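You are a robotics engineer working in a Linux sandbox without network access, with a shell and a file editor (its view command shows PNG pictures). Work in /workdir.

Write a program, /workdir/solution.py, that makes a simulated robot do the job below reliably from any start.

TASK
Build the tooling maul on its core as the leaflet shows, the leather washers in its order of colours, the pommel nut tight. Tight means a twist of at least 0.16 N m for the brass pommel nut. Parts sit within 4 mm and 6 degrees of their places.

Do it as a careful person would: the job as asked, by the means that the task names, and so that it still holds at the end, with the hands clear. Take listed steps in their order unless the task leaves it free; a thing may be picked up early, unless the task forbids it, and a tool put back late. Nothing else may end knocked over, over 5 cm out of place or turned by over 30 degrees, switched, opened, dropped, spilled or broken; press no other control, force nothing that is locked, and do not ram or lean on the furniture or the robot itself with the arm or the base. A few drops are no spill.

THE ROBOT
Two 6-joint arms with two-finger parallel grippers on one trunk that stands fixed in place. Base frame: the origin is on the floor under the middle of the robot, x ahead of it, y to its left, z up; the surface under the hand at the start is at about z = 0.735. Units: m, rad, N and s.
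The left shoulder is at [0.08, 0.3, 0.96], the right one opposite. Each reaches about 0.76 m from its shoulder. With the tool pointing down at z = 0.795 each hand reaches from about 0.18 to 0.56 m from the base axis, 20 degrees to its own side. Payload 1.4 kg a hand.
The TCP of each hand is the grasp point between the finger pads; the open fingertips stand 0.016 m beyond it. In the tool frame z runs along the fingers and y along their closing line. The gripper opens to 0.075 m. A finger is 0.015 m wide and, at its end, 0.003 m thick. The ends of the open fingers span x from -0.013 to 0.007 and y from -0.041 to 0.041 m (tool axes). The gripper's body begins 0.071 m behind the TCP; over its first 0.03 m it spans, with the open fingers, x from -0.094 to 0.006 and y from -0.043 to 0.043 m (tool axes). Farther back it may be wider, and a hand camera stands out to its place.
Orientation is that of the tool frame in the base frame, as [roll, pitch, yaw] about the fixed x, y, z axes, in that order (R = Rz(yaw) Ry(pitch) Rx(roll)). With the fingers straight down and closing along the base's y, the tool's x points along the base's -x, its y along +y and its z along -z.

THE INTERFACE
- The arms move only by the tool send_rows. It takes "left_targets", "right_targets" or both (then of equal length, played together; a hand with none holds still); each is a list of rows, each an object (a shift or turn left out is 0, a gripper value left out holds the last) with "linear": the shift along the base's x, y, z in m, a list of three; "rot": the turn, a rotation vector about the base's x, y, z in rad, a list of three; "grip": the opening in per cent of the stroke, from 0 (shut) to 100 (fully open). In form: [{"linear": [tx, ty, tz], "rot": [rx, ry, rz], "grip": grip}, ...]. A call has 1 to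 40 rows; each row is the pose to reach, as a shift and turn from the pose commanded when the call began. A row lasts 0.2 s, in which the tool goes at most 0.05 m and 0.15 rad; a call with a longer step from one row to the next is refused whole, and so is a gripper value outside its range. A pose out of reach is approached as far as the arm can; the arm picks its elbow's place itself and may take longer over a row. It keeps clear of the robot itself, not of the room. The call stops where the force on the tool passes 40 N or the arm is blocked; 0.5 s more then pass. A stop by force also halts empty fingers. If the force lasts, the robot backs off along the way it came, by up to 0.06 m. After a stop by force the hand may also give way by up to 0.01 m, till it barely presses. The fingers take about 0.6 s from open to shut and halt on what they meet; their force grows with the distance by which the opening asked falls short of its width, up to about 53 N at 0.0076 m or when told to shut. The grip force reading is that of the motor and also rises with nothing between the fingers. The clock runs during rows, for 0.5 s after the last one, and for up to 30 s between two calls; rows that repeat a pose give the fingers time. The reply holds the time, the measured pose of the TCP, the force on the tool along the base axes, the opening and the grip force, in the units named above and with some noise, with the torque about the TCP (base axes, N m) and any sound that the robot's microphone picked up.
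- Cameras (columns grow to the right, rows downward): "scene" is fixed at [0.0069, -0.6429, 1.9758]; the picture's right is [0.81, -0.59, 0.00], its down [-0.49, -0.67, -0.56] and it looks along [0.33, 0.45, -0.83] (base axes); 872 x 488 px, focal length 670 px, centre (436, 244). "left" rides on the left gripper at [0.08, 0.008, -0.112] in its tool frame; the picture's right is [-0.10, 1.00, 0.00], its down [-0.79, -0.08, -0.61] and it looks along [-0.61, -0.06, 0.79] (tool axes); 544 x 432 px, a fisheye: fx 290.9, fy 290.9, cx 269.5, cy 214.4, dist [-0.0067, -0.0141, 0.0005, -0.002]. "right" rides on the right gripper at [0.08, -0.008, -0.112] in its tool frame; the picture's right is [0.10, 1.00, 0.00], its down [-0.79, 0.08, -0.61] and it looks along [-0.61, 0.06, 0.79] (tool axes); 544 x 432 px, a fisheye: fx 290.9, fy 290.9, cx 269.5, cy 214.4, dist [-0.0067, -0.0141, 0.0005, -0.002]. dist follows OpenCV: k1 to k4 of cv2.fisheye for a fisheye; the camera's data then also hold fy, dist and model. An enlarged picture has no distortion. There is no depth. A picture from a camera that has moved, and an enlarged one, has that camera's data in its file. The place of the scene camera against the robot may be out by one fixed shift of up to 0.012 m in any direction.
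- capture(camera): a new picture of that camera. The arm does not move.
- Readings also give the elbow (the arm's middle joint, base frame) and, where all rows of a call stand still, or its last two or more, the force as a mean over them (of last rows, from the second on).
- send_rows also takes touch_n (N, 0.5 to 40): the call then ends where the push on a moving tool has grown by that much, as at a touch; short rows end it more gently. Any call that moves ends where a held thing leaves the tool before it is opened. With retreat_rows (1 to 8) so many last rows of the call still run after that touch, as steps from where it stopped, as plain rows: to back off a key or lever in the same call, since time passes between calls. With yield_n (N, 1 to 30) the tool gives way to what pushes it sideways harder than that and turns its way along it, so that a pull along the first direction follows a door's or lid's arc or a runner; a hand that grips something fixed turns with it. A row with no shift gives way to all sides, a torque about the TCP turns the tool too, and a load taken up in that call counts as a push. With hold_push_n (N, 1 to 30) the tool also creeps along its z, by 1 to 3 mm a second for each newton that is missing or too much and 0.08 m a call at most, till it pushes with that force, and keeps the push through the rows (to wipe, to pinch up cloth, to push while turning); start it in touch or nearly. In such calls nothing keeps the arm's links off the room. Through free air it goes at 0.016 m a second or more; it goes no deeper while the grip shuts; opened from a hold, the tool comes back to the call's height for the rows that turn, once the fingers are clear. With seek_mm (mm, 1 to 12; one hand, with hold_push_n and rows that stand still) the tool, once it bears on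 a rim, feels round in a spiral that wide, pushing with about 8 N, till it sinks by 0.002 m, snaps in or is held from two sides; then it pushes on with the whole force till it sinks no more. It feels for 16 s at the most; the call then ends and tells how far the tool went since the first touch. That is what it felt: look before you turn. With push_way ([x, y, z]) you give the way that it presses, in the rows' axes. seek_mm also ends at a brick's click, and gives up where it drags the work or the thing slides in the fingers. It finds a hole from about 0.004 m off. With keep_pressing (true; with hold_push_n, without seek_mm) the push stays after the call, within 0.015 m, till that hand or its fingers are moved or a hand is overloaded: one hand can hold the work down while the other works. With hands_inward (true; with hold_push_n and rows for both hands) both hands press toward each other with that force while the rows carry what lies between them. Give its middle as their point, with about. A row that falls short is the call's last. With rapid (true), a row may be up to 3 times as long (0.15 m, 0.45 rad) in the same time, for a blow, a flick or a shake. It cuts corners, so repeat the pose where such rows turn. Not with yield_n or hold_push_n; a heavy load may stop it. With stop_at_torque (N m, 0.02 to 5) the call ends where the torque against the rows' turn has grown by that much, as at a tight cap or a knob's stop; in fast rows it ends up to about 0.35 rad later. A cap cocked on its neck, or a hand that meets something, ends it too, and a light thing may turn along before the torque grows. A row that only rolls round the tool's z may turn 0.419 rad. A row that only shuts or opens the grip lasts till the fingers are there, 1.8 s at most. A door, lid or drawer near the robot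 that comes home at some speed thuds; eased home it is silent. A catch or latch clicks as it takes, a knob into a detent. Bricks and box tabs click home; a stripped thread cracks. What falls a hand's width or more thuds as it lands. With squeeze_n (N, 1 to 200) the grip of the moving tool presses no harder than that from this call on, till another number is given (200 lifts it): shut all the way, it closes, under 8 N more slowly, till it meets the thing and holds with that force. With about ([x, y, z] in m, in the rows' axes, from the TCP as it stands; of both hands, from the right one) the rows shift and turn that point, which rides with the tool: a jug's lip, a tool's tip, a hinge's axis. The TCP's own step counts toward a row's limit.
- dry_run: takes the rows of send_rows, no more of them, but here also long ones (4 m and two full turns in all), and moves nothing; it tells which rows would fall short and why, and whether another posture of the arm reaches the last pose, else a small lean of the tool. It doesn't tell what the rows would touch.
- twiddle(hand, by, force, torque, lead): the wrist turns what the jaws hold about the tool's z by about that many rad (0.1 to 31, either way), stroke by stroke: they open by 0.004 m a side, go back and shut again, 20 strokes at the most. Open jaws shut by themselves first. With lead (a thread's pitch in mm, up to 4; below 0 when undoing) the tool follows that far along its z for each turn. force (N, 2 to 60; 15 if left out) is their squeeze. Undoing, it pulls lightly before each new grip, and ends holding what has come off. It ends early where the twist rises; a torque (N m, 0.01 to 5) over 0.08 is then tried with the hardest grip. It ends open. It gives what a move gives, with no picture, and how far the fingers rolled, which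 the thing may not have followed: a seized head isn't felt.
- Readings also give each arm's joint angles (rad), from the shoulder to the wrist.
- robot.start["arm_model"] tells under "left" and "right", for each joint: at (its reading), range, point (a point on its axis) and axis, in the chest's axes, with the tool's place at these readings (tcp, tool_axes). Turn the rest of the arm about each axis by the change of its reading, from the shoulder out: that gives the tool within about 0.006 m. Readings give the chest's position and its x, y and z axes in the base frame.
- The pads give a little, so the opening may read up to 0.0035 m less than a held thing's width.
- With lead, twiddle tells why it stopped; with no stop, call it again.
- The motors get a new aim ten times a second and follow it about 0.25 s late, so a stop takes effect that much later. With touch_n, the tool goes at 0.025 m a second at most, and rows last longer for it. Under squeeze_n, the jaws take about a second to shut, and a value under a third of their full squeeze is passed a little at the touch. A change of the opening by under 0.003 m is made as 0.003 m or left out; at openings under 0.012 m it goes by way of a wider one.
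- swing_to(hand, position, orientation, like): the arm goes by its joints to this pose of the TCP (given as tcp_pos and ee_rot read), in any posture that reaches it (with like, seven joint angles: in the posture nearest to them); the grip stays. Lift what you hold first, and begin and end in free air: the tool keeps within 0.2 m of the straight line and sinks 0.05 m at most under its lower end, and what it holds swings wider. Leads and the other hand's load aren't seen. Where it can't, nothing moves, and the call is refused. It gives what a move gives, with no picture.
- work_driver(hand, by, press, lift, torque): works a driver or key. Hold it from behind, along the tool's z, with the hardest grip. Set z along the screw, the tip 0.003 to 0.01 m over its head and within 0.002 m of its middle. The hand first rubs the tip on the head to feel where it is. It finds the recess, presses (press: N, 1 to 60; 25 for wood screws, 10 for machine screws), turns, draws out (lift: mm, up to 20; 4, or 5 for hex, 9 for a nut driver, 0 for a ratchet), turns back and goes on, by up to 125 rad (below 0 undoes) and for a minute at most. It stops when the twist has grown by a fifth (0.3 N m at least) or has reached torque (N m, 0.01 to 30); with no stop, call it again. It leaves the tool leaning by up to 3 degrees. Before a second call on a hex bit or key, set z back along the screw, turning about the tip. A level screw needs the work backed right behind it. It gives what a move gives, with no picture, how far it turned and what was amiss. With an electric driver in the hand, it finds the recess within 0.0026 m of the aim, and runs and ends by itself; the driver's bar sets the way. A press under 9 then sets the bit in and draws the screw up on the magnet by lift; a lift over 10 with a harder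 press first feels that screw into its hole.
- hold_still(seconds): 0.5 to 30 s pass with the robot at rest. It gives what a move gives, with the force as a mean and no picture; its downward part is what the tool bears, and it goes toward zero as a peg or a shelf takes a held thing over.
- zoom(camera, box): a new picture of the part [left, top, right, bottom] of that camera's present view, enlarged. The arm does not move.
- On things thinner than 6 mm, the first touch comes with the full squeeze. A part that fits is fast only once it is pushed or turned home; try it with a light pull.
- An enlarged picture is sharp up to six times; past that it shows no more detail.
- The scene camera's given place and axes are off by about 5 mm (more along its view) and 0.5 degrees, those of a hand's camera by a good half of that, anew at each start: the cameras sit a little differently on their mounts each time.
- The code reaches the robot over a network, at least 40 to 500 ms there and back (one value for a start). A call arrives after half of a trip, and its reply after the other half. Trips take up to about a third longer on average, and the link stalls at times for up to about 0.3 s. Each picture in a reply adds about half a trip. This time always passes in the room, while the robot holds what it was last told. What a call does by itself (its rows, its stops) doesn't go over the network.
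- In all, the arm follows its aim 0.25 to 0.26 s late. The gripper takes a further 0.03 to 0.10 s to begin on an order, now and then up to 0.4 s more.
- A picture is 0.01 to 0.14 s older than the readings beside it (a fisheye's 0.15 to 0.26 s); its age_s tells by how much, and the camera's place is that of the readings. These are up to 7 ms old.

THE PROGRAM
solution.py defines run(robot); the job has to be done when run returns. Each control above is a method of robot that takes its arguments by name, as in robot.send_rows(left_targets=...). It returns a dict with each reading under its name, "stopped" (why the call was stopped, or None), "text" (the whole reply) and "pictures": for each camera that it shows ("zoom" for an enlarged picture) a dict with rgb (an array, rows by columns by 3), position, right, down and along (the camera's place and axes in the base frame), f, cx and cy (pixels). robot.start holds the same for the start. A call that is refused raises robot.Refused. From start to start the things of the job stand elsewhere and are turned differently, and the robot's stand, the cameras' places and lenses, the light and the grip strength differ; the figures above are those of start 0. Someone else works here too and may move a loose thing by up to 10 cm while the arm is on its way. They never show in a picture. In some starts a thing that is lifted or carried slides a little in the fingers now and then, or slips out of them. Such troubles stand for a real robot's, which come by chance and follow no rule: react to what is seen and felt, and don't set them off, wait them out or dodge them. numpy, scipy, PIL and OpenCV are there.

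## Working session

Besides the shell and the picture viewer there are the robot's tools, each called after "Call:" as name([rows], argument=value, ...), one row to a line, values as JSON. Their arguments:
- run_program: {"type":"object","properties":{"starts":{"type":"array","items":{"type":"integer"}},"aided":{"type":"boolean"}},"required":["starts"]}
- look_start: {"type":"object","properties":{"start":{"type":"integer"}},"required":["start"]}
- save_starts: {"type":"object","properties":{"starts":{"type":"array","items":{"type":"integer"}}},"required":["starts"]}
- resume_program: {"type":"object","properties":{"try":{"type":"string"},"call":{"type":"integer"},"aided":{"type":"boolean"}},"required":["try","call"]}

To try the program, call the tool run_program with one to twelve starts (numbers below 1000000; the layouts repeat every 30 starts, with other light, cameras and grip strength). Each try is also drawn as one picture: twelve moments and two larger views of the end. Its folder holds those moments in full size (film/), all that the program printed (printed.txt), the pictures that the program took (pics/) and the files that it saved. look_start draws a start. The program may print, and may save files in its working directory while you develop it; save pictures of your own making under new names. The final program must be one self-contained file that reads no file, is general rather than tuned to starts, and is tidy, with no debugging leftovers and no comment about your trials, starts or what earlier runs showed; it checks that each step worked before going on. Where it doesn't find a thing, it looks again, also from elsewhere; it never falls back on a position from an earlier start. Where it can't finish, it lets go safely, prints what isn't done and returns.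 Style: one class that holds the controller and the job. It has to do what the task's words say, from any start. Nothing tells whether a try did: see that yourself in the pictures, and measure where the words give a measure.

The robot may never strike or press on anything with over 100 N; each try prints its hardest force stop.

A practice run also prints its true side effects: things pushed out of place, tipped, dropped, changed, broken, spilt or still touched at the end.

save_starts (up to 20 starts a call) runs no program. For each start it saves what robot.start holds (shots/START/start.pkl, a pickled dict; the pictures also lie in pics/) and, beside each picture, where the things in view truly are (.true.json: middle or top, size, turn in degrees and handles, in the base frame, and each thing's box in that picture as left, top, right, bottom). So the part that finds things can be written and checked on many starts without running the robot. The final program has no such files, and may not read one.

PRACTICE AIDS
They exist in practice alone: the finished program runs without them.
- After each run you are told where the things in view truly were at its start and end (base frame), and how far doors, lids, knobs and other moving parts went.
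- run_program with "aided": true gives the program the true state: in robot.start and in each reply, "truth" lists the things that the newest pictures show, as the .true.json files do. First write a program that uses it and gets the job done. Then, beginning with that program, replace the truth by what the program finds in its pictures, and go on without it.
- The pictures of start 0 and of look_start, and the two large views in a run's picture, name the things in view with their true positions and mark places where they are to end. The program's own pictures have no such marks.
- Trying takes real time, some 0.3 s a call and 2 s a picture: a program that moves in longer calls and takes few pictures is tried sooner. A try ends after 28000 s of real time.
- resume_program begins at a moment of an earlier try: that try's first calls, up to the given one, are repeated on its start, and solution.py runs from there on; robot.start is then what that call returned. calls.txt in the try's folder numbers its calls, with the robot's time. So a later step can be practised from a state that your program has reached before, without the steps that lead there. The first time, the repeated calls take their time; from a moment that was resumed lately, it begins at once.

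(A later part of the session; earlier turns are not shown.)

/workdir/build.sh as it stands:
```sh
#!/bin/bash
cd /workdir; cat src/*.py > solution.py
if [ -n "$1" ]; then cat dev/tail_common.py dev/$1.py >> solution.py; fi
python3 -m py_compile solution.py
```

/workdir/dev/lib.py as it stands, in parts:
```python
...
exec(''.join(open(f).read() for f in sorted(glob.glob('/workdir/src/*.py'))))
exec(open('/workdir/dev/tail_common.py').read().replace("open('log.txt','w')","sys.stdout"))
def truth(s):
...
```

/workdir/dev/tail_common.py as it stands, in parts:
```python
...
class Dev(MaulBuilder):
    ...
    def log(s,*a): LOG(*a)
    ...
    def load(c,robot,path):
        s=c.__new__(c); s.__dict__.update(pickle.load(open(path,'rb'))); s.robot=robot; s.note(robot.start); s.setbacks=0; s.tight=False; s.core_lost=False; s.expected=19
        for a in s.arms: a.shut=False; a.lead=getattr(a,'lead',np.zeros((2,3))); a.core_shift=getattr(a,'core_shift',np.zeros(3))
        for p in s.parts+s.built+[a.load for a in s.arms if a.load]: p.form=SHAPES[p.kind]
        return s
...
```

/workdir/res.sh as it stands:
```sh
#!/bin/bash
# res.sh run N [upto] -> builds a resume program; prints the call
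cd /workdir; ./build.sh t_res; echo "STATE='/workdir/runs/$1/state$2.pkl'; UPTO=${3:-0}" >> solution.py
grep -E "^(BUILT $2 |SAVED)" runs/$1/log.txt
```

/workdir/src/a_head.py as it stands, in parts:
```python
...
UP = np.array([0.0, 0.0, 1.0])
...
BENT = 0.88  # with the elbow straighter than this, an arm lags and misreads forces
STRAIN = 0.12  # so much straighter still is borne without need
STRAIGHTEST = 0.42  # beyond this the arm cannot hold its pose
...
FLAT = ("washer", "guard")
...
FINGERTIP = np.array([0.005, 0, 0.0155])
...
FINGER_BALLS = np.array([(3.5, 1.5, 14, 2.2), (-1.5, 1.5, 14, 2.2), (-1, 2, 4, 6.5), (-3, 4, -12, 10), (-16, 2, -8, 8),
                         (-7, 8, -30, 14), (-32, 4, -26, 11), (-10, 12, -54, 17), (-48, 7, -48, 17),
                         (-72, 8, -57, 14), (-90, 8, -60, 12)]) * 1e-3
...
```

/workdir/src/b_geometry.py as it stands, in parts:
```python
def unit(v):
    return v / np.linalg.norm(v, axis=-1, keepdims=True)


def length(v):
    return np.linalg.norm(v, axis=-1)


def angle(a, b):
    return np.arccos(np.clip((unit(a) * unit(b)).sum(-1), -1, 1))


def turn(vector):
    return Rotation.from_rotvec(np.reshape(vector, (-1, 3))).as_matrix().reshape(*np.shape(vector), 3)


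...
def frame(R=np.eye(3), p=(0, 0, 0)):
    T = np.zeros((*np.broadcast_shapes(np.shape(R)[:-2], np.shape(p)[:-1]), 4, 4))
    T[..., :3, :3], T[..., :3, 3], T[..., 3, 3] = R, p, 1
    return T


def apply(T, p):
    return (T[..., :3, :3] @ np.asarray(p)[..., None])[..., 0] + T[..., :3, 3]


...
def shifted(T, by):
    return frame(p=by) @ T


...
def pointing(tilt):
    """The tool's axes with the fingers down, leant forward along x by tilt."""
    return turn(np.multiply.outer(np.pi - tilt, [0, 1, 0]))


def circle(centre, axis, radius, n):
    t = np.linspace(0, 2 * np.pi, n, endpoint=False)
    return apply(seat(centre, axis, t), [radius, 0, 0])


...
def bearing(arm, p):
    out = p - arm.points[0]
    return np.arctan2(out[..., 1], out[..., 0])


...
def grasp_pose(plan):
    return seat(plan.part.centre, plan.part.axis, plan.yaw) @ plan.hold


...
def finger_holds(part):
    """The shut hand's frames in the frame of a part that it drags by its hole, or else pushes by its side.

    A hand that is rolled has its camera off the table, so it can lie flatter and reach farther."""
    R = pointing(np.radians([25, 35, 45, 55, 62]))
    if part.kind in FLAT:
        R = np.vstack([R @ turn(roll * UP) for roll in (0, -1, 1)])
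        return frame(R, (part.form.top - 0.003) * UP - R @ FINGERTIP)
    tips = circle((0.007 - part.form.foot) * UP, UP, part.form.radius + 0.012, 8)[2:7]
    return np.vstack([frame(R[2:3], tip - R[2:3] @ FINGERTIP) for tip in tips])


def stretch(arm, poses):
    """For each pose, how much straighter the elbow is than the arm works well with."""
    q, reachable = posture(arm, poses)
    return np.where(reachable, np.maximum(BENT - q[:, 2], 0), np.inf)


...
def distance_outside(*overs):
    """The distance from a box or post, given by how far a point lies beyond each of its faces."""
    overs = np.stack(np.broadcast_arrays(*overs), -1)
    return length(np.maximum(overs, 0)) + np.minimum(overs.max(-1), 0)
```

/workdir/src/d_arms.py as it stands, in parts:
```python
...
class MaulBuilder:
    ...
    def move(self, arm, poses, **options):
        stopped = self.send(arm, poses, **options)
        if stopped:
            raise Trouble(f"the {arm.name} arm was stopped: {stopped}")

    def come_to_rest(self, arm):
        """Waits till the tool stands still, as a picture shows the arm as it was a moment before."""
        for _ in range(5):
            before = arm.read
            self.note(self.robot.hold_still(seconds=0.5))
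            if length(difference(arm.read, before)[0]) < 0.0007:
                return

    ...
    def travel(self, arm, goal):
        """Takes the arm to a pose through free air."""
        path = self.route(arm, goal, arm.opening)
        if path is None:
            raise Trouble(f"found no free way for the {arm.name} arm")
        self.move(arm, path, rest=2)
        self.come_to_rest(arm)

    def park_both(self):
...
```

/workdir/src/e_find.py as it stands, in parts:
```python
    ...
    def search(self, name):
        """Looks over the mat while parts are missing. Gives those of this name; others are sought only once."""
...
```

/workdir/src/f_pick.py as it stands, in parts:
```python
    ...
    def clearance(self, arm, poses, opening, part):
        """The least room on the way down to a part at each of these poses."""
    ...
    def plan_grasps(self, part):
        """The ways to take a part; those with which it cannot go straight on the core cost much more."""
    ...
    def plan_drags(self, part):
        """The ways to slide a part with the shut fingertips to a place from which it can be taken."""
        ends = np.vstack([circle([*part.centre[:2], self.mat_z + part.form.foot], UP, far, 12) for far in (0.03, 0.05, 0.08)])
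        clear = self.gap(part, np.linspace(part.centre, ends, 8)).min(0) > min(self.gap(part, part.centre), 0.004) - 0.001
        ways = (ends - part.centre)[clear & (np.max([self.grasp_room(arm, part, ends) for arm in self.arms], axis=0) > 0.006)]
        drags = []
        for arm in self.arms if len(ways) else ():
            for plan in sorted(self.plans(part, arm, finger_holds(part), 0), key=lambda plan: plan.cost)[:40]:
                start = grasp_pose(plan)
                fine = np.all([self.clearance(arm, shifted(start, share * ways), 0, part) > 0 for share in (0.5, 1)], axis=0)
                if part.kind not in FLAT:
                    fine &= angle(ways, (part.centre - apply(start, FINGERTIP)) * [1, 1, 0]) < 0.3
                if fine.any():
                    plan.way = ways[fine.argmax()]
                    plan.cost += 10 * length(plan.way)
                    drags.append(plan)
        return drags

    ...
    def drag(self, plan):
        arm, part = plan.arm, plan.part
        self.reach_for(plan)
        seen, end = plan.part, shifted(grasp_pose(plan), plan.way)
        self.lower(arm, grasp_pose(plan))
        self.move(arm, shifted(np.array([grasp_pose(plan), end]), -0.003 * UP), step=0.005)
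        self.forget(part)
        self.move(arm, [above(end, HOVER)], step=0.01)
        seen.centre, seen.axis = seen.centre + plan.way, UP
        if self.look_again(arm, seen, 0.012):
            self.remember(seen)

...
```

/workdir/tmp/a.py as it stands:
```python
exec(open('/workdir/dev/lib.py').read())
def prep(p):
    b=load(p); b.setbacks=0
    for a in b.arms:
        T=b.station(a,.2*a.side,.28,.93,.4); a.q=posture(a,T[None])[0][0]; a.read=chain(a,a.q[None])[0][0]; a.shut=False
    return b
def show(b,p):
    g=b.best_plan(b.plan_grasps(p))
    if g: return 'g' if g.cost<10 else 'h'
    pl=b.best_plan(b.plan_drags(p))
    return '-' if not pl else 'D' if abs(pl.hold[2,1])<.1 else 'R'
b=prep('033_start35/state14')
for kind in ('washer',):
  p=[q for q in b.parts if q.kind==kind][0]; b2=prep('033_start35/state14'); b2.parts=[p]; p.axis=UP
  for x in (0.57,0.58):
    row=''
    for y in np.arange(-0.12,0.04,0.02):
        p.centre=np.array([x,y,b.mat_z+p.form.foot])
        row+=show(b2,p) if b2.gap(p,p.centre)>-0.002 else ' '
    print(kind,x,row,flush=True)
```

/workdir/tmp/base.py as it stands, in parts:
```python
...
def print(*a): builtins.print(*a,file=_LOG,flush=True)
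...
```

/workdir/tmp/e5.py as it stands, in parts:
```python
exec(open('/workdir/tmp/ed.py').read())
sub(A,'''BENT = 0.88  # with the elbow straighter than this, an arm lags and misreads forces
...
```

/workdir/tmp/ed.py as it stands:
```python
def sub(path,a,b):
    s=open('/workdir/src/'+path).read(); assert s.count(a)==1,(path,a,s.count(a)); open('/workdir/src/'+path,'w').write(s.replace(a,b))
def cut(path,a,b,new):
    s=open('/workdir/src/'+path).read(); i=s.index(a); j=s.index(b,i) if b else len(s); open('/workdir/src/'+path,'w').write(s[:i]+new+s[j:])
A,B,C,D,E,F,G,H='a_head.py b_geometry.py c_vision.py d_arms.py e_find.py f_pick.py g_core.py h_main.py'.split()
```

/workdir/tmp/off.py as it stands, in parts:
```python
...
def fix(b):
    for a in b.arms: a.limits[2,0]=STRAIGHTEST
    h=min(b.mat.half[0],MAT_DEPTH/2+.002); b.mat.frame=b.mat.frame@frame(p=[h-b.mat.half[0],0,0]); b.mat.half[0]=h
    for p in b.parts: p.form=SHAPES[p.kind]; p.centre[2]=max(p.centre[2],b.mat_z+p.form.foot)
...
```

```bash
cd /workdir; awk '/^BUILT 18/{f=1} f' runs/041_start61/log.txt | head -14 | cut -c1-150; cat > tmp/n1.py <<'E'
exec(open('/workdir/tmp/off.py').read().split("runs={}")[0])
b=prep('041_start61/state18'); fix(b); p=[q for q in b.parts if q.kind=='nut'][0]
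for a in b.arms: a.limits[2,0]=0.2
G=b.plan_grasps(p)
for g in sorted(G,key=lambda g:stretch(g.arm,grasp_pose(g)[None])[0])[:8]:
    print(g.arm.name,np.degrees([g.yaw-bearing(g.arm,p.centre),angle(g.hold[:3,2],-UP)]).round(),round(BENT-stretch(g.arm,grasp_pose(g)[None])[0],2),b.clearance(g.arm,grasp_pose(g)[None],.05,p).round(4))
def finger_holds(part):
    R = pointing(np.radians([35,45, 55, 62,70]))
    R = np.vstack([R @ turn(roll * UP) for roll in (0, -1, 1,-1.5,1.5)])
    tips = circle((0.007 - part.form.foot) * UP, UP, part.form.radius + 0.012, 12)[3:10]
    return np.vstack([frame(R, tip - R @ FINGERTIP) for tip in tips])
t=time.process_time(); D=b.plan_drags(p); print(len(D),time.process_time()-t)
for g in sorted(D,key=lambda g:g.cost)[:8]:
    T=grasp_pose(g); print(g.arm.name,np.degrees([g.yaw-bearing(g.arm,p.centre),angle(g.hold[:3,2],-UP),g.hold[2,1]]).round(),(BENT-stretch(g.arm,np.array([T,shifted(T,g.way)]))).round(2),g.way,apply(T,FINGERTIP)-p.centre,g.cost)
E
python3 tmp/n1.py
```

```text
BUILT 18 call 823 cpu 135
  send 824 r [ 0.3355 -0.3564  0.9305] err [ 1.2 -0.6  0.5] [ 0.1 -0.3 -0.3] F [ 2.7 -1.1  0.4] M [-0.06, -0.04, -0.05] w 0.0474 t 1033.0 
PICK nut [0.6438 0.0027 0.7564] left [-40.  50.   0.] 4.0226 
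  send 826 l [0.3349 0.3554 0.9303] err [ 0.6 -0.1  0.3] [-0.1 -0.2  0.2] F [2.3 0.  1.6] M [0.02, 0.0, 0.01] w 0.0505 t 1035.9 
  send 827 l [0.6381 0.0198 0.8292] err [0.6 1.2 1.9] [0.3 0.1 0.4] F [ 0.7 -0.9  0.8] M [0.03, 0.03, 0.05] w 0.0505 t 1042.3 
fit 186 nut OK [0.6473 0.0015 0.7611] 0.57 z5.8 t0.4 [0.28 0.58] True
  send 836 l [0.6429 0.0093 0.831 ] err [-1.1  1.2 -1. ] [-0.   0.2  0.1] F [ 3.4 -0.6 -0.6] M [-0.01, 0.04, -0.05] w 0.0505 t 1047.4 
  send 837 l [0.6442 0.0083 0.7795] err [-0.2  0.2  0.4] [-0.   0.1  0.2] F [1.9 0.4 0.4] M [0.01, 0.06, 0.0] w 0.0505 t 1050.4 
again 187 nut [0.647  0.0002 0.7614] d [-0.3 -1.3  0.4] 0.1 tilt 0.3 0.58
  send 839 l [0.6432 0.0078 0.7666] err [-1.   1.  -0.8] [-0.   0.1  0.1] F [ 4.3 -0.8 -0.7] M [-0.04, 0.05, 0.0] w 0.0505 t 1052.4 
again 188 nut [0.6471 0.0001 0.7616] d [ 0.  -0.1  0.1] 0.0 tilt 0.3 0.6
miss [ 1.0278 -1.1453  0.9519] None
  send 841 l [0.6429 0.0079 0.7663] err [-1.3  1.1 -1.1] [0.2 0.4 0.1] F [-6.2  2.  -0.1] M [-0.05, -0.06, -0.03] w 0.035 t 1054.5 
  send 842 l [0.6403 0.0096 0.8039] err [-2.7  1.6 -2.4] [0.4 0.7 0.1] F [ 1.   0.  -0.9] M [0.03, 0.01, -0.05] w 0.035 t 1057.5 
left [-40.  50.] 0.52 [0.0004]
29 7.324747283000001
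left [-20.  45.   0.] [0.8  0.62] [ 0.     -0.03   -0.0011] [ 0.0087  0.0287 -0.0047] 1.514709658495913
left [-30.  45.   0.] [0.77 0.6 ] [ 0.     -0.03   -0.0011] [-0.0016  0.03   -0.0046] 1.696275111172697
right [10. 45. 34.] [0.88 0.71] [ 0.015   0.026  -0.0011] [-0.0116 -0.0277 -0.0045] 1.8677973269624277
left [-20.  45. -34.] [0.88 0.8 ] [ 0.     -0.03   -0.0011] [-0.0068  0.0293 -0.0046] 1.957505502945704
right [20. 45. 34.] [0.88 0.51] [ 0.015   0.026  -0.0011] [-0.0204 -0.0221 -0.0045] 1.9679358617153073
right [10. 55. 39.] [0.88 0.88] [ 0.015   0.026  -0.0011] [-0.0116 -0.0277 -0.0045] 2.0876238683526043
left [-10.  55. -39.] [0.88 0.88] [ 0.     -0.03   -0.0011] [ 0.0036  0.0298 -0.0046] 2.0987547971245757
left [-20.  55. -39.] [0.88 0.88] [ 0.     -0.03   -0.0011] [-0.0068  0.0293 -0.0046] 2.177816269776161
```

```bash
cd /workdir; cat > tmp/e6.py <<'E'
exec(open('/workdir/tmp/ed.py').read())
cut(B,'    R = pointing(np.radians([25, 35, 45, 55, 62]))','def stretch(','''    R = np.vstack([pointing(np.radians([25, 35, 45, 55, 62])) @ turn(roll * UP) for roll in (0, -1, 1)])
    if part.kind in FLAT:
        return frame(R, (part.form.top - 0.003) * UP - R @ FINGERTIP)
    tips = circle((0.007 - part.form.foot) * UP, UP, part.form.radius + 0.011, 12)[3:10]
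    holds = np.vstack([frame(R, tip - R @ FINGERTIP) for tip in tips])
    balls = np.vstack([FINGER_BALLS, FINGER_BALLS * [1, -1, 1, 1]])
    points = apply(holds[:, None], balls[:, :3])
    gaps = distance_outside(length(points[..., :2]) - part.form.radius, points[..., 2] - part.form.top) - balls[:, 3]
    return holds[gaps.min(1) > 0.004]


''')
sub(F,'''                if part.kind not in FLAT:
''','''                fine &= plan.strained | (stretch(arm, shifted(start, ways)) <= STRAIN)
                if part.kind not in FLAT:
''')
sub(F,'''        self.move(arm, shifted(np.array([grasp_pose(plan), end]), -0.003 * UP), step=0.005)
''','''        sink = 0.003 * UP * (part.kind in FLAT)
        self.move(arm, shifted(np.array([grasp_pose(plan), end]), -sink), step=0.005)
''')
sub(F,'''        seen, end = plan.part, shifted(grasp_pose(plan), plan.way)
''','''        seen, end = plan.part, shifted(grasp_pose(plan), plan.way + 0.007 * unit(plan.way))
''')
sub(D,'''        """Takes the arm to a pose through free air."""''','''        """Takes the arm to a pose through free air, slowly where it ends stretched."""''')
sub(D,'''        self.move(arm, path, rest=2)
        self.come_to_rest(arm)
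''','''        slow = np.argmin(np.r_[stretch(arm, path[::-1]) > 0, False])
        if 0 < slow < len(path):
            self.move(arm, path[:-slow])
        self.move(arm, path[-slow:], step=0.005 if slow else 0.035, rest=2)
        self.come_to_rest(arm)
''')
E
python3 tmp/e6.py; python3 - <<'E'
s=open('/workdir/dev/tail_common.py').read()
s=s.replace("        for a in s.arms: a.shut=False;","        for a in s.arms: a.limits[2,0]=STRAIGHTEST; a.shut=False;")
open('/workdir/dev/tail_common.py','w').write(s)
E
./res.sh 041_start61 18 19
```

```text
SAVED at call 289
BUILT 18 call 823 cpu 135
```

Call:
resume_program(try="041_start61", call=823)

```text
start 61: the program ran to its end; ended at 1124 s after 55 calls; force stops 0; side effects: none; picture: runs/042_start61/film.png
truly, at the start (base frame, m): cream maul head middle [0.61, 0.137, 0.777], turned -90.0 degrees; brass guard middle [0.661, -0.269, 0.75], turned -62.0 degrees; black leather washer middle [0.377, -0.088, 0.748], turned -87.0 degrees; burgundy leather washer middle [0.363, -0.004, 0.744], turned 65.0 degrees; tan leather washer middle [0.52, 0.345, 0.748], turned -105.0 degrees; tan leather washer middle [0.424, 0.045, 0.748], turned -51.0 degrees; tan leather washer middle [0.634, 0.258, 0.748], turned -173.0 degrees; burgundy leather washer middle [0.408, -0.323, 0.748], turned -36.0 degrees; black leather washer middle [0.425, 0.122, 0.748], turned 147.0 degrees; tan leather washer middle [0.622, -0.059, 0.748], turned -125.0 degrees; tan leather washer middle [0.577, 0.288, 0.748], turned 64.0 degrees; black leather washer middle [0.605, -0.349, 0.748], turned 179.0 degrees; burgundy leather washer middle [0.376, -0.159, 0.748], turned -4.0 degrees; tan leather washer middle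 [0.675, 0.158, 0.748], turned 58.0 degrees; tan leather washer middle [0.441, -0.047, 0.748], turned -167.0 degrees; tan leather washer middle [0.392, 0.305, 0.748], turned -167.0 degrees
truly, at the end (base frame, m): cream maul head middle [0.55, 0.007, 0.801], turned -108.0 degrees; brass guard middle [0.55, 0.006, 0.84], turned -33.0 degrees; black leather washer middle [0.55, 0.007, 0.897], turned -67.0 degrees; burgundy leather washer middle [0.55, 0.007, 0.929], turned 107.0 degrees; tan leather washer middle [0.55, 0.007, 0.881], turned -143.0 degrees; tan leather washer middle [0.55, 0.007, 0.874], turned -54.0 degrees; tan leather washer middle [0.55, 0.007, 0.937], turned 160.0 degrees; burgundy leather washer middle [0.55, 0.006, 0.858], turned 0.0 degrees; black leather washer middle [0.55, 0.006, 0.85], turned 141.0 degrees; tan leather washer middle [0.55, 0.007, 0.953], turned -126.0 degrees; tan leather washer middle [0.55, 0.007, 0.913], turned 34.0 degrees; black leather washer middle [0.55, 0.006, 0.969], turned -126.0 degrees; burgundy leather washer middle [0.55, 0.006, 0.889], turned 10.0 degrees; tan leather washer middle [0.55, 0.007, 0.945], turned 36.0 degrees; tan leather washer middle [0.55, 0.007, 0.905], turned -156.0 degrees; tan leather washer middle [0.55, 0.007, 0.866], turned 177.0 degrees
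```

```bash
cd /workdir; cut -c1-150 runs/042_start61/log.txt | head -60
```

```text
  send 824 r [ 0.3357 -0.3559  0.931 ] err [ 1.4 -0.1  1. ] [ 0.1 -0.4 -0.2] F [ 2.  -1.1  0.7] M [-0.01, -0.06, -0.02] w 0.0474 t 1032.9 
PICK nut [0.6438 0.0027 0.7564] left [-20.      45.     -34.0916] 1.9575 False [ 0.     -0.03   -0.0011]
  send 826 l [0.3348 0.3556 0.9303] err [0.5 0.  0.3] [-0.1 -0.2  0.2] F [ 0.5 -0.2  0.3] M [0.0, 0.01, 0.01] w 0.0 t 1043.8 
  send 827 l [0.6223 0.08   0.8177] err [-1.2  1.   0.9] [0.5 0.  0.3] F [-3.5  0.8  0.9] M [0.04, 0.02, -0.02] w 0.0 t 1049.0 
fit 0 nut OK [0.6463 0.0024 0.7601] 0.53 z4.8 t0.3 [0.28 0.52] True
  send 834 l [0.6366 0.0788 0.8213] err [ 0.4 -0.4  1.2] [ 0.5 -0.3  0.4] F [-8.2  1.7  0.5] M [-0.01, -0.04, -0.01] w 0.0 t 1052.8 
  send 835 l [0.6362 0.0476 0.779 ] err [-0.4  0.1  1.2] [-0.1  0.2 -0.4] F [-7.3  3.2  1. ] M [-0.02, 0.0, -0.03] w 0.0 t 1055.8 
again 1 nut [0.6465 0.0016 0.7603] d [ 0.2 -0.8  0.2] 0.0 tilt 0.3 0.53
  send 837 l [0.6364 0.0397 0.7696] err [-0.5  0.3  1.2] [-0.2  0.2 -0.4] F [-6.9  2.7  1.5] M [0.01, 0.0, -0.03] w 0.0 t 1057.8 
  send 838 l [0.6379 0.0052 0.7688] err [1.  2.8 1.8] [ 0.4 -0.1 -0. ] F [-8.2  3.8  2.7] M [0.0, -0.02, -0.05] w 0.0 t 1060.4 
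  send 839 l [0.6363 0.0414 0.8175] err [-0.1  0.  -1.6] [0.1 0.1 0.4] F [ 8.4 -2.6 -2.2] M [-0.01, -0.03, 0.06] w 0.0 t 1062.6 
again 2 nut [ 0.6534 -0.0169  0.7619] d [ 6.8 11.5  2.6] 0.4 tilt 0.4 0.51
  send 841 l [0.335  0.3555 0.93  ] err [0.7 0.  0. ] [-0.1 -0.4  0.1] F [-1.  -0.1 -1.7] M [-0.03, -0.04, 0.0] w 0.0 t 1068.4 
PICK nut [ 0.6534 -0.0169  0.7619] right [10. 50.  0.] 1.1871 False 
  send 843 r [ 0.3348 -0.3556  0.9313] err [0.5 0.2 1.3] [ 0.2 -0.1 -0.2] F [-1.5  1.1 -0.4] M [0.0, 0.01, -0.02] w 0.0502 t 1070.6 
  send 844 r [ 0.6387 -0.0259  0.8337] err [-0.4  0.6  0.8] [-0.1  0.1 -0.3] F [1.4 0.6 1.5] M [-0.02, 0.06, -0.03] w 0.0502 t 1075.6 
fit 3 nut OK [ 0.6528 -0.0149  0.7605] 0.54 z5.2 t0.4 [0.3  0.71] True
  send 854 r [ 0.6474 -0.0192  0.8333] err [0.3 0.1 1.8] [-0.2 -0.1 -0. ] F [-8.6 -3.2  0.5] M [-0.01, -0.04, -0.04] w 0.0502 t 1080.4 
  send 855 r [ 0.6464 -0.0204  0.7793] err [-0.6 -1.3  0.9] [-0.4  0.2 -0.1] F [-6.3 -2.   1.8] M [-0.02, 0.05, 0.03] w 0.0502 t 1083.3 
  send 856 r [ 0.6472 -0.0184  0.778 ] err [-0.4 -0.4  0.4] [-0.3  0.1  0.1] F [ 1.   0.8 -0.1] M [-0.02, 0.01, 0.03] w 0.0502 t 1085.7 
again 4 nut [ 0.6513 -0.0141  0.7606] d [-1.5  0.8  0.1] 0.3 tilt 0.3 0.58
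  send 858 r [ 0.6458 -0.0176  0.7682] err [-0.2 -0.4  2.3] [-0.2 -0.3  0.1] F [-0.6 -0.6  0.7] M [0.02, 0.07, 0.07] w 0.0502 t 1087.7 
again 5 nut [ 0.6511 -0.0131  0.7606] d [-0.2  1.  -0. ] 0.0 tilt 0.3 0.58
miss [-0.5153  0.3048 -1.5913] False
  send 860 r [ 0.6461 -0.017   0.7676] err [0.1 0.1 1.8] [-0.2  0.   0.1] F [-4.1 -1.6  2. ] M [-0.01, -0.05, -0.01] w 0.0353 t 1089.8 
  send 861 r [ 0.6421 -0.0184  0.8027] err [-4.8 -2.4 -4. ] [-0.6  1.4  0. ] F [-6.  -1.9  0.7] M [-0.05, 0.04, 0.02] w 0.0353 t 1093.0 
  send 862 r [ 0.6451 -0.0174  0.8066] err [-5.5 -2.7 -4.6] [-0.7  1.5 -0.1] F [2.3 1.  0.6] M [0.02, 0.05, 0.01] w 0.0353 t 1095.4 
again 6 nut [ 0.65   -0.0134  0.7995] d [-0.3 -0.4  0.6] 0.2 tilt 0.8 0.53
hold error [ 0.7264 -0.3999  0.9676] [-0.3001 -0.3226  0.0008]
  send 864 r [0.5456 0.0048 1.0258] err [-3.  -0.5 -6.7] [-0.3  1.5 -0.1] F [5.5 3.  0.4] M [0.03, 0.01, 0.0] w 0.0353 t 1100.3 
again 7 nut [0.5515 0.0086 1.0187] d [ 0.8  0.  -0.1] 0.2 tilt 0.1 0.51
again 8 black [0.5516 0.008  0.9742] d [-1.1  0.6  1.3] 0.6 tilt 0.6 0.59
gauge [-1.1205  0.4109  1.3283] -0.7312 3.1103
  send 868 r [0.5457 0.0049 1.022 ] err [-4.6 -1.3 -4.2] [-0.6  1.4 -0.1] F [2.7 1.3 0.5] M [0.05, 0.04, 0.03] w 0.0353 t 1104.3 
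  send 869 r [0.5459 0.0032 1.0209] err [-4.6 -2.1 -6. ] [-0.8  1.7 -0.2] F [3.9 2.9 0.5] M [0.01, 0.04, -0.01] w 0.0353 t 1106.6 
  send 870 r [0.5458 0.0043 1.0231] err [-4.7 -1.6 -5.4] [-0.7  1.5 -0.1] F [2.8 1.7 1.3] M [-0.01, 0.06, 0.01] w 0.0353 t 1109.0 
again 9 nut [0.552  0.0082 1.0158] d [ 0.2  0.2 -0.2] 0.3 tilt 0.5 0.56
core 10 -0.07 0.47
line up [-0.1205  0.6207  0.0483] [2.6057 0.8801 3.8875] [4.4457 1.9614 5.9807]
  send 872 r [0.5453 0.0039 1.0072] err [-0.7  1.1  0.4] [ 0.2 -0.  -0.1] F [2.2 1.  1.2] M [0.02, 0.06, 0.02] w 0.0353 t 1112.6 
again 11 nut [0.5506 0.0075 0.9999] d [-0.8 -0.4  0.1] 0.8 tilt 0.3 0.57
depth 4.7474 True -1.2118
  send 874 r [ 0.5499 -0.0014  1.0071] err [ 1.5 -0.3  2.3] [ 0.3  0.4 -1.9] F [-4.9 -0.1  0. ] M [-0.14, -0.04, -0.52] w 0.035 t 1115.4 
  send 875 r [0.5434 0.0085 1.0071] err [0.7 0.6 2.3] [ 0.7 -0.5  0.4] F [-3.6 -5.4 -1.9] M [0.06, -0.05, 0.04] w 0.035 t 1118.3 
again 12 nut [0.5498 0.0087 0.9992] d [-1.   0.3 -0.5] 0.3 tilt 0.6 0.57
depth 5.4458 True -1.2734
  send 877 r [0.5432 0.0071 1.0046] err [-0.2 -1.4 -2.4] [-0.4  0.4 -0.1] F [5.4 4.4 1.8] M [-0.03, -0.02, 0.0] w 0.0502 t 1120.0 
  send 878 r [0.546  0.0036 1.0458] err [0.6 0.7 1.1] [ 0.2 -0.3 -0.3] F [-7.6 -5.2 -3.7] M [0.04, -0.06, -0.07] w 0.0502 t 1123.6 
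BUILT 19 call 878 cpu 13
DONE 878
```

```bash
cd /workdir; sed -i 's/if self.look_again(arm, seen, 0.012):/if self.look_again(arm, seen, 0.016):/' src/f_pick.py; cat > tmp/slip.py <<'E'
import glob,re
seen=set()
for d in sorted(glob.glob('/workdir/runs/0[34]*_start*')+glob.glob('/workdir/runs/029_start*')):
    try: L=open(d+'/log.txt').read().split('\n')
    except: continue
    name='';n=0;t0=0;picks=0
    for i,l in enumerate(L):
        if l.startswith('PICK'): name=l.split()[1]; picks+=1
        m=re.search(r' t ([\d.]+)',l) if l.startswith('  send') else None
        if m and (L[i-1].startswith('hold error') or L[i-1].startswith('miss')) and float(re.search(r' w ([\d.]+)',l).group(1))>0 and not 'again' in L[i+1] and L[i-2].startswith('again') and ('miss' in L[i-1] or 'send' in L[i-3]): t0=t0 if float(m.group(1))-t0<12 else float(m.group(1))
        if (m and 'held thing' in l) or 'slipped out' in l: print(d[-11:],picks,name,l[6:40],m and round(float(m.group(1))-t0,1))
E
python3 tmp/slip.py; ls -d runs/0[34]*_start* | wc -l
```

```text
032_start31 19 nut  864 r [ 0.4535 -0.0546  1.0549] e 65.7
032_start37 19 nut  750 l [0.4606 0.1916 0.8728] err  9.4
033_start38 20 nut  800 l [0.3524 0.2264 0.8103] err  2.1
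036_start44 1 head  248 r [0.6365 0.0778 0.8432] err  2.5
037_start49 8 burgundy  478 r [ 0.3268 -0.3059  0.8084] e 2.7
037_start50 23 nut  850 r [0.503  0.1094 1.0247] err  37.4
037_start51 18 burgundy  717 l [0.5574 0.0577 0.8784] err  6.6
038_start50 3 guard  337 l [ 0.6047 -0.1271  0.7774] e 48.0
041_start66 19 black  828 r [ 0.3876 -0.1527  0.9411] e 9.2
49
```

```bash
cd /workdir; ls; cat build.sh; wc -l src/*; ls tmp | head -80
```

```text
__pycache__
build.sh
dev
pics
res.sh
runs
shots
solution.py
src
start0
tmp
#!/bin/bash
cd /workdir; cat src/*.py > solution.py
if [ -n "$1" ]; then cat dev/tail_common.py dev/$1.py >> solution.py; fi
python3 -m py_compile solution.py
   94 src/a_head.py
  259 src/b_geometry.py
  219 src/c_vision.py
  213 src/d_arms.py
  227 src/e_find.py
  237 src/f_pick.py
  192 src/g_core.py
   90 src/h_main.py
 1531 total
a.py
arm_gap.py
b.py
base.py
cat.py
cs.txt
d_guard.png
d_head.png
d_nut.png
d_stand.png
d_washer.png
e.py
e1.py
e2.py
e3.py
e4.py
e5.py
e6.py
ed.py
el.py
fitdbg.py
fitdbg2.py
he.py
hov.py
id.png
ident.py
kin.py
lu.py
m.py
m0.png
m1.png
m2.png
m3.png
m4.png
mont.py
n1.py
nutfit.py
nutfit2.py
o1.txt
o2.txt
off.py
pnp.py
pr.pkl
pr.py
pr2.py
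rows.pkl
rt.py
slip.py
src_033
src_ctx4
stk.py
sum.sh
t2.py
t3.py
truth.py
v.jpg
v.png
v.py
yawrange.py
z.png
```

```bash
cd /workdir; cat src/a_head.py src/b_geometry.py
```

```text
"""Builds the tooling maul on its core: head, guard, leather washers and the pommel nut.

Poses are 4 x 4 frames in the base frame. The arms' readings are off by unknown joint offsets,
which the program works out from the parts that lie flat on the mat; all else uses the poses
so corrected. Parts are found by laying their outlines on the edges in enlarged pictures.
"""
from contextlib import suppress
from itertools import product
from types import SimpleNamespace as Rec

import cv2
import numpy as np
from scipy.optimize import least_squares
from scipy.sparse.csgraph import dijkstra
from scipy.spatial.transform import Rotation

UP = np.array([0.0, 0.0, 1.0])
TABLE_Z = 0.735
MAT_Z = TABLE_Z + 0.009
MAT_DEPTH = 0.335  # from its front edge to the rail, with a margin
JOINTS = [0, 1, 3, 4, 5, 6]
STROKE = 0.075
HOVER = 0.065
HAND_LENGTH = 0.19
MOST_SETBACKS = 9  # in a row, on one step
BENT = 0.88  # with the elbow straighter than this, an arm lags and misreads forces
STRAIN = 0.12  # so much straighter still is borne without need
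STRAIGHTEST = 0.42  # beyond this the arm cannot hold its pose

HALF_HANDLE = ["black", "burgundy", "tan", "tan", "tan", "burgundy", "black", "tan"]
LEAFLET = ["head", "guard", *HALF_HANDLE, *HALF_HANDLE[::-1], "nut"]
LEATHERS = ("black", "burgundy", "tan")
FLAT = ("washer", "guard")

# log R/G and log G/B of each part's top where its colour is deepest; a sheen pales it
COLOURS = {"black": (0.17, 0.17), "burgundy": (0.95, 0.2), "tan": (0.5, 1.15),
           "guard": (0.37, 1.1), "nut": (0.37, 1.1), "head": (0.14, 0.22), "stand": (0.14, 0.17)}


def shape(profile, creases=(), rings=()):
    """A turned part, from (radius, height over its middle) pairs in mm.

    Creases are those corners of the profile that show as edges, rings the edges on its top."""
    profile = np.array(profile) * 1e-3
    return Rec(profile=profile, creases=creases, rings=np.reshape(rings, (-1, 2)) * 1e-3,
               radius=profile[:, 0].max(), foot=-profile[0, 1], top=profile[-1, 1], reach=np.hypot(*profile.T).max())


SHAPES = {
    "washer": shape([(16.15, -4), (16.75, -3.4), (16.75, 3.4), (16.15, 4)], [2, 3], [(6.43, 3.4)]),
    "guard": shape([(23, -6), (24, -5), (24, 1.9), (16.8, 6)], [2, 3], [(6.47, 5.6)]),
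    "head": shape([(25.5, -33), (27.5, -31), (27.5, 31), (25.5, 33)], [1, 2, 3], [(6.4, 32.6)]),
    "nut": shape([(16.7, -11.6), (17.7, -10.9), (18.05, -9.2), (18.05, 1.9), (17.7, 3.8), (17, 4.6), (13.1, 9), (10.6, 10.1),
                  (5.8, 11), (1, 11.7)], [4]),
    "stand": shape([(51.5, -9.7), (51.5, 8.7), (50.5, 9.7)], rings=[(25, 14.4)]),
}
FLANGE_TOP = 0.0241
CORE_TOP = 0.2455
PITCH = 0.0015
NUT_MOUTH = 0.005  # how far the nut goes over the tip before its thread takes
NUT_TRAVEL = 6 * PITCH
NUT_GAP = 0.0015
CORE_RADII = np.array([(-19, 6), (-16, 4.8), (-2, 4.8), (0, 3.8)]).T * 1e-3  # by height from the tip
SAG = 0.0027  # how much farther out and higher the core seems to an arm that reaches for it

# The outer edge of a finger as its hand's camera sees it: x, distance from the pad, z.
FINGER_EDGE = np.array([(6, 0.3, 16.5), (6, 2.2, 16.4), (6, 3.2, 14.8), (6, 7.5, -10.5), (6, 16.3, -32.4)]) * 1e-3

FINGERTIP = np.array([0.005, 0, 0.0155])

# Balls that fill a finger (x, distance from the pad, z, radius) and the rest of a hand (x, y, z, radius).
FINGER_BALLS = np.array([(3.5, 1.5, 14, 2.2), (-1.5, 1.5, 14, 2.2), (-1, 2, 4, 6.5), (-3, 4, -12, 10), (-16, 2, -8, 8),
                         (-7, 8, -30, 14), (-32, 4, -26, 11), (-10, 12, -54, 17), (-48, 7, -48, 17),
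                         (-72, 8, -57, 14), (-90, 8, -60, 12)]) * 1e-3
HAND_BALLS = np.array([*((x, y, -86, 20) for x in (-76, -44, -12) for y in (-25, 0, 25)), (-44, 0, -125, 36),
                       (-44, 0, -170, 36), (5, 0, -118, 9), (30, 0, -118, 9), (55, 0, -118, 9), (87, 0, -119, 19)]) * 1e-3

# Per kind of part: the point of the pads (x, z) that goes on its axis, and that point's height over its foot;
# the tool's best tilt, the squeeze (N), the opening for taking it, and how far back the hand stands to see it whole.
GRIPS = {"washer": Rec(pad=(0.0035, 0.014), height=0.0057, tilt=0.78, squeeze=20, opening=0.0475, back=0),
         "guard": Rec(pad=(0.0035, 0.014), height=0.0057, tilt=0.78, squeeze=35, opening=0.062, back=0),
         "nut": Rec(pad=(0.002, 0.011), height=0.009, tilt=0.85, squeeze=40, opening=0.05, back=0.01),
         "head": Rec(pad=(-0.002, 0.005), height=0.05, tilt=1.1, squeeze=45, opening=0.075, back=0.05)}
TURNING_GRIP = Rec(pad=(0, 0.008), height=0.0095, squeeze=20, opening=0.05)
TWIST = 0.28  # N m; well over the 0.16 that is asked, as the reading holds the joints' friction too

# What to look for in a wide picture: the shapes, the height and radii of their rims, and how many at most.
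CLUES = [(("guard",), 0.009, (0.0065, 0.017, 0.024), 1), (("guard", "washer", "nut"), 0.007, (0.0065, 0.017), 14),
         (("guard", "washer", "nut"), 0.012, (0.018,), 2), (("head",), 0.066, (0.0065, 0.026), 2), (("stand",), 0.022, (0.025, 0.05), 1)]

# Poses of the left hand for looking over the mat (x, y, z, yaw, tilt); the right hand mirrors them.
LOOKOUTS = [(0.33, 0.3, 0.93, 0.0, 0.2), (0.33, 0.25, 0.93, -1.0, 0.2), (0.33, 0.3, 0.87, -0.4, 0.55),
            (0.5, 0.3, 0.9, -0.5, 0.25), (0.38, 0.14, 0.98, -0.6, 0.3), (0.45, 0.36, 0.88, 0.4, 0.3), (0.28, 0.24, 0.9, -0.5, -0.1)]


def unit(v):
    return v / np.linalg.norm(v, axis=-1, keepdims=True)


def length(v):
    return np.linalg.norm(v, axis=-1)


def angle(a, b):
    return np.arccos(np.clip((unit(a) * unit(b)).sum(-1), -1, 1))


def turn(vector):
    return Rotation.from_rotvec(np.reshape(vector, (-1, 3))).as_matrix().reshape(*np.shape(vector), 3)


def rotvec(R):
    return Rotation.from_matrix(R).as_rotvec()


def frame(R=np.eye(3), p=(0, 0, 0)):
    T = np.zeros((*np.broadcast_shapes(np.shape(R)[:-2], np.shape(p)[:-1]), 4, 4))
    T[..., :3, :3], T[..., :3, 3], T[..., 3, 3] = R, p, 1
    return T


def apply(T, p):
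    return (T[..., :3, :3] @ np.asarray(p)[..., None])[..., 0] + T[..., :3, 3]


def inverse(T):
    return np.linalg.inv(T)


def shifted(T, by):
    return frame(p=by) @ T


def above(tool, height):
    """The tool raised by this much, square to the fingers' closing line."""
    across = tool[..., :3, 1]
    return shifted(tool, height * unit(UP - across * across[..., 2:]))


def moved(T, shift, spin):
    return frame(turn(spin) @ T[:3, :3], T[:3, 3] + shift)


def difference(A, B):
    """The shift and the turn that take frame B to frame A."""
    return A[..., :3, 3] - B[..., :3, 3], rotvec(A[..., :3, :3] @ B[..., :3, :3].swapaxes(-1, -2))


def between(A, B, step):
    """Frames from A (left out) to B, at most step metres and 3.3 step radians apart."""
    shift, spin = difference(B, A)
    n = int(max(length(shift), length(spin) / 3.3) / step) + 1
    share = np.arange(1, n + 1)[:, None] / n
    return moved(A, share * shift, share * spin)


def seat(centre, axis, yaw):
    """The frame of a turned part, z along its axis and x roughly along the heading yaw."""
    lean = np.cross(UP, axis)
    lean = lean / (length(lean) + 1e-12) * angle(UP, axis)
    return frame(turn(lean) @ turn(np.multiply.outer(yaw, UP)), centre)


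def pointing(tilt):
    """The tool's axes with the fingers down, leant forward along x by tilt."""
    return turn(np.multiply.outer(np.pi - tilt, [0, 1, 0]))


def circle(centre, axis, radius, n):
    t = np.linspace(0, 2 * np.pi, n, endpoint=False)
    return apply(seat(centre, axis, t), [radius, 0, 0])


def leanings(most):
    """Directions about 0.3 rad apart, up to this far from the vertical."""
    rings = [circle(np.cos(t) * UP, UP, np.sin(t), int(20 * np.sin(t)) + 1) for t in np.arange(0, most + 0.01, 0.26)]
    return np.vstack(rings)


def chain(arm, q):
    """For rows of joint angles: the tool's frames, and the joints' points and axes."""
    T, points, axes = frame(p=np.zeros((len(q), 3))), [], []
    for point, axis, by in zip(arm.points, arm.axes, (q - arm.at).T):
        points.append(apply(T, point))
        axes.append(T[:, :3, :3] @ axis)
        R = turn(np.outer(by, axis))
        T = T @ frame(R, point - R @ point)
    return T @ arm.tool, np.stack(points, 1), np.stack(axes, 1)


def posture(arm, poses):
    """The joint readings at these true poses, or as near as the joints' ranges allow; and whether each pose is reached."""
    low, high = (arm.limits + [0.04, -0.04]).T
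    poses = shifted(poses, -base_shift(arm, arm.offsets))
    q = np.tile(arm.at, (len(poses), 1))
    q[:, 0] = -bearing(arm, poses[:, :3, 3])
    for n in range(40):
        T, points, axes = chain(arm, q + arm.offsets[:6])
        shift, spin = difference(poses, T)
        error = np.c_[shift, 0.2 * spin]
        if length(error).max() < 1e-5:
            break
        J = np.concatenate([np.cross(axes, T[:, None, :3, 3] - points), 0.2 * axes], axis=2)
        if n > 30:
            J *= ((low < q) & (q < high))[..., None]
        step = np.linalg.solve(J @ J.swapaxes(1, 2) + 1e-4 * np.eye(6), J @ error[..., None])[..., 0]
        q = np.clip(q + step / np.maximum(np.abs(step).max(1, keepdims=True) / 0.4, 1), low, high)
    return q, length(error) < 3e-4


def bearing(arm, p):
    out = p - arm.points[0]
    return np.arctan2(out[..., 1], out[..., 0])


def base_shift(arm, offsets):
    """An arm's offsets are those of its six joints, and that of the tool's place in the starting posture."""
    return offsets[6:] + arm.tool[:3, 3] - chain(arm, arm.at[None] + offsets[:6])[0][0, :3, 3]


def correction(arm, q, offsets):
    """What takes a frame as it is read at these joint angles to where it truly is."""
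    rows = np.atleast_2d(q)
    true = shifted(chain(arm, rows + offsets[:6])[0], base_shift(arm, offsets))
    return (true @ inverse(chain(arm, rows)[0])).reshape(*np.shape(q)[:-1], 4, 4)


def tool_poses(arm, q):
    """Where the tool truly is at rows of joint readings."""
    return shifted(chain(arm, q + arm.offsets[:6])[0], base_shift(arm, arm.offsets))


def arm_balls(arm, q, opening, but):
    """For rows of joint readings, the centres of balls that fill the arm and what it holds; and their radii."""
    finger = FINGER_BALLS + [0, opening / 2, 0, 0]
    balls = [finger, finger * [1, -1, 1, 1], HAND_BALLS]
    if arm.load and arm.load is not but:
        balls.append([*inverse(arm.load.hold)[:3, 3], arm.load.form.reach])
    balls = np.vstack(balls)
    tools, joints, axes = chain(arm, q + arm.offsets[:6])
    forearm = np.linspace(joints[:, 2], joints[:, 3], 8, axis=1)
    motor = joints[:, 4:5] + 0.03 * axes[:, 4:5]
    centres = np.concatenate([apply(tools[:, None], balls[:, :3]), forearm, motor], axis=1)
    return centres + base_shift(arm, arm.offsets), np.r_[balls[:, 3], [0.042] * 9]


def joint_line(a, b):
    return np.linspace(a, b, int(np.abs(b - a).max() / 0.03) + 2)


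def shortest_way(stops, free):
    """The shortest row of stops from the first to the second, with each leg free, or None."""
    legs = length(stops[:, None] - stops) + 0.1
    tested = np.zeros(legs.shape, bool)
    while True:
        costs, before = dijkstra(legs, indices=1, return_predecessors=True)
        if np.isinf(costs[0]):
            return None
        way = [0]
        while way[-1] != 1:
            way.append(before[way[-1]])
        for i, j in zip(way, way[1:]):
            if not tested[i, j] and not free(stops[i], stops[j]):
                legs[i, j] = legs[j, i] = np.inf
                break
            tested[i, j] = True
        else:
            return stops[way]


def planned_hold(form, grip, tilts):
    """The tool's frames in the frame of a part that it holds at these tilts."""
    R = pointing(tilts)
    return frame(R, UP * (grip.height - form.foot) - R @ [grip.pad[0], 0, grip.pad[1]])


def heading(tool):
    """The yaw in which the tool faces, square to the fingers' closing line."""
    return np.arctan2(-tool[..., 0, 1], tool[..., 1, 1])


def backed(tool, by):
    """The tool drawn back level by this much."""
    yaw = heading(tool)
    return shifted(tool, -by * np.stack([np.cos(yaw), np.sin(yaw), 0 * yaw], -1))


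def grasp_pose(plan):
    return seat(plan.part.centre, plan.part.axis, plan.yaw) @ plan.hold


def hover_pose(plan):
    """Where the hand stands to see a part before it goes down to it."""
    return backed(above(grasp_pose(plan), HOVER), GRIPS[plan.part.kind].back)


def pressing(tool, by):
    """An aim that makes the soft wrist bear down on what holds the tool in this pose, without pushing it away."""
    return tool @ frame(turn([0, by / HAND_LENGTH, 0]), [by, 0, 0])


def arc(hold, centres, yaws):
    """The tool's poses that take an upright part from one centre and yaw to another."""
    n = int(abs(yaws[1] - yaws[0]) / 0.12) + 2
    return seat(np.linspace(*centres, n), UP, np.linspace(*yaws, n))[1:] @ hold


def sweep(arm, centre, hold):
    """The first and last yaw between which the arm can turn an upright part clockwise."""
    yaws = bearing(arm, centre) + np.radians(np.arange(-70, 71, 5))
    reachable = np.r_[False, posture(arm, seat(centre, UP, yaws) @ hold)[1], False]
    middle = len(reachable) // 2
    ahead, behind = (max(np.argmin(side) - 2, 0) for side in (reachable[middle:], reachable[middle::-1]))
    return yaws[middle - 1 + ahead], yaws[middle - 1 - behind]


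def finger_holds(part):
    """The shut hand's frames in the frame of a part that it drags by its hole, or else pushes by its side.

    A hand that is rolled has its camera off the table, so it can lie flatter and reach farther."""
    R = np.vstack([pointing(np.radians([25, 35, 45, 55, 62])) @ turn(roll * UP) for roll in (0, -1, 1)])
    if part.kind in FLAT:
        return frame(R, (part.form.top - 0.003) * UP - R @ FINGERTIP)
    tips = circle((0.007 - part.form.foot) * UP, UP, part.form.radius + 0.011, 12)[3:10]
    holds = np.vstack([frame(R, tip - R @ FINGERTIP) for tip in tips])
    balls = np.vstack([FINGER_BALLS, FINGER_BALLS * [1, -1, 1, 1]])
    points = apply(holds[:, None], balls[:, :3])
    gaps = distance_outside(length(points[..., :2]) - part.form.radius, points[..., 2] - part.form.top) - balls[:, 3]
    return holds[gaps.min(1) > 0.004]


def stretch(arm, poses):
    """For each pose, how much straighter the elbow is than the arm works well with."""
    q, reachable = posture(arm, poses)
    return np.where(reachable, np.maximum(BENT - q[:, 2], 0), np.inf)


def hold_of(part, tool):
    """The tool's frame in that frame of a part whose y lies along the fingers' closing line."""
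    hold = inverse(seat(part.centre, part.axis, 0.0)) @ tool
    return frame(turn(UP * -heading(hold))) @ hold


def swung(part, tool):
    """The centres and axes that a held part may have after swinging round the fingers' closing line."""
    return [(part.centre, turn(by * tool[:3, 1]) @ part.axis) for by in (-0.15, 0.15, -0.3, 0.3, -0.5, 0.5)]


def distance_outside(*overs):
    """The distance from a box or post, given by how far a point lies beyond each of its faces."""
    overs = np.stack(np.broadcast_arrays(*overs), -1)
    return length(np.maximum(overs, 0)) + np.minimum(overs.max(-1), 0)
```

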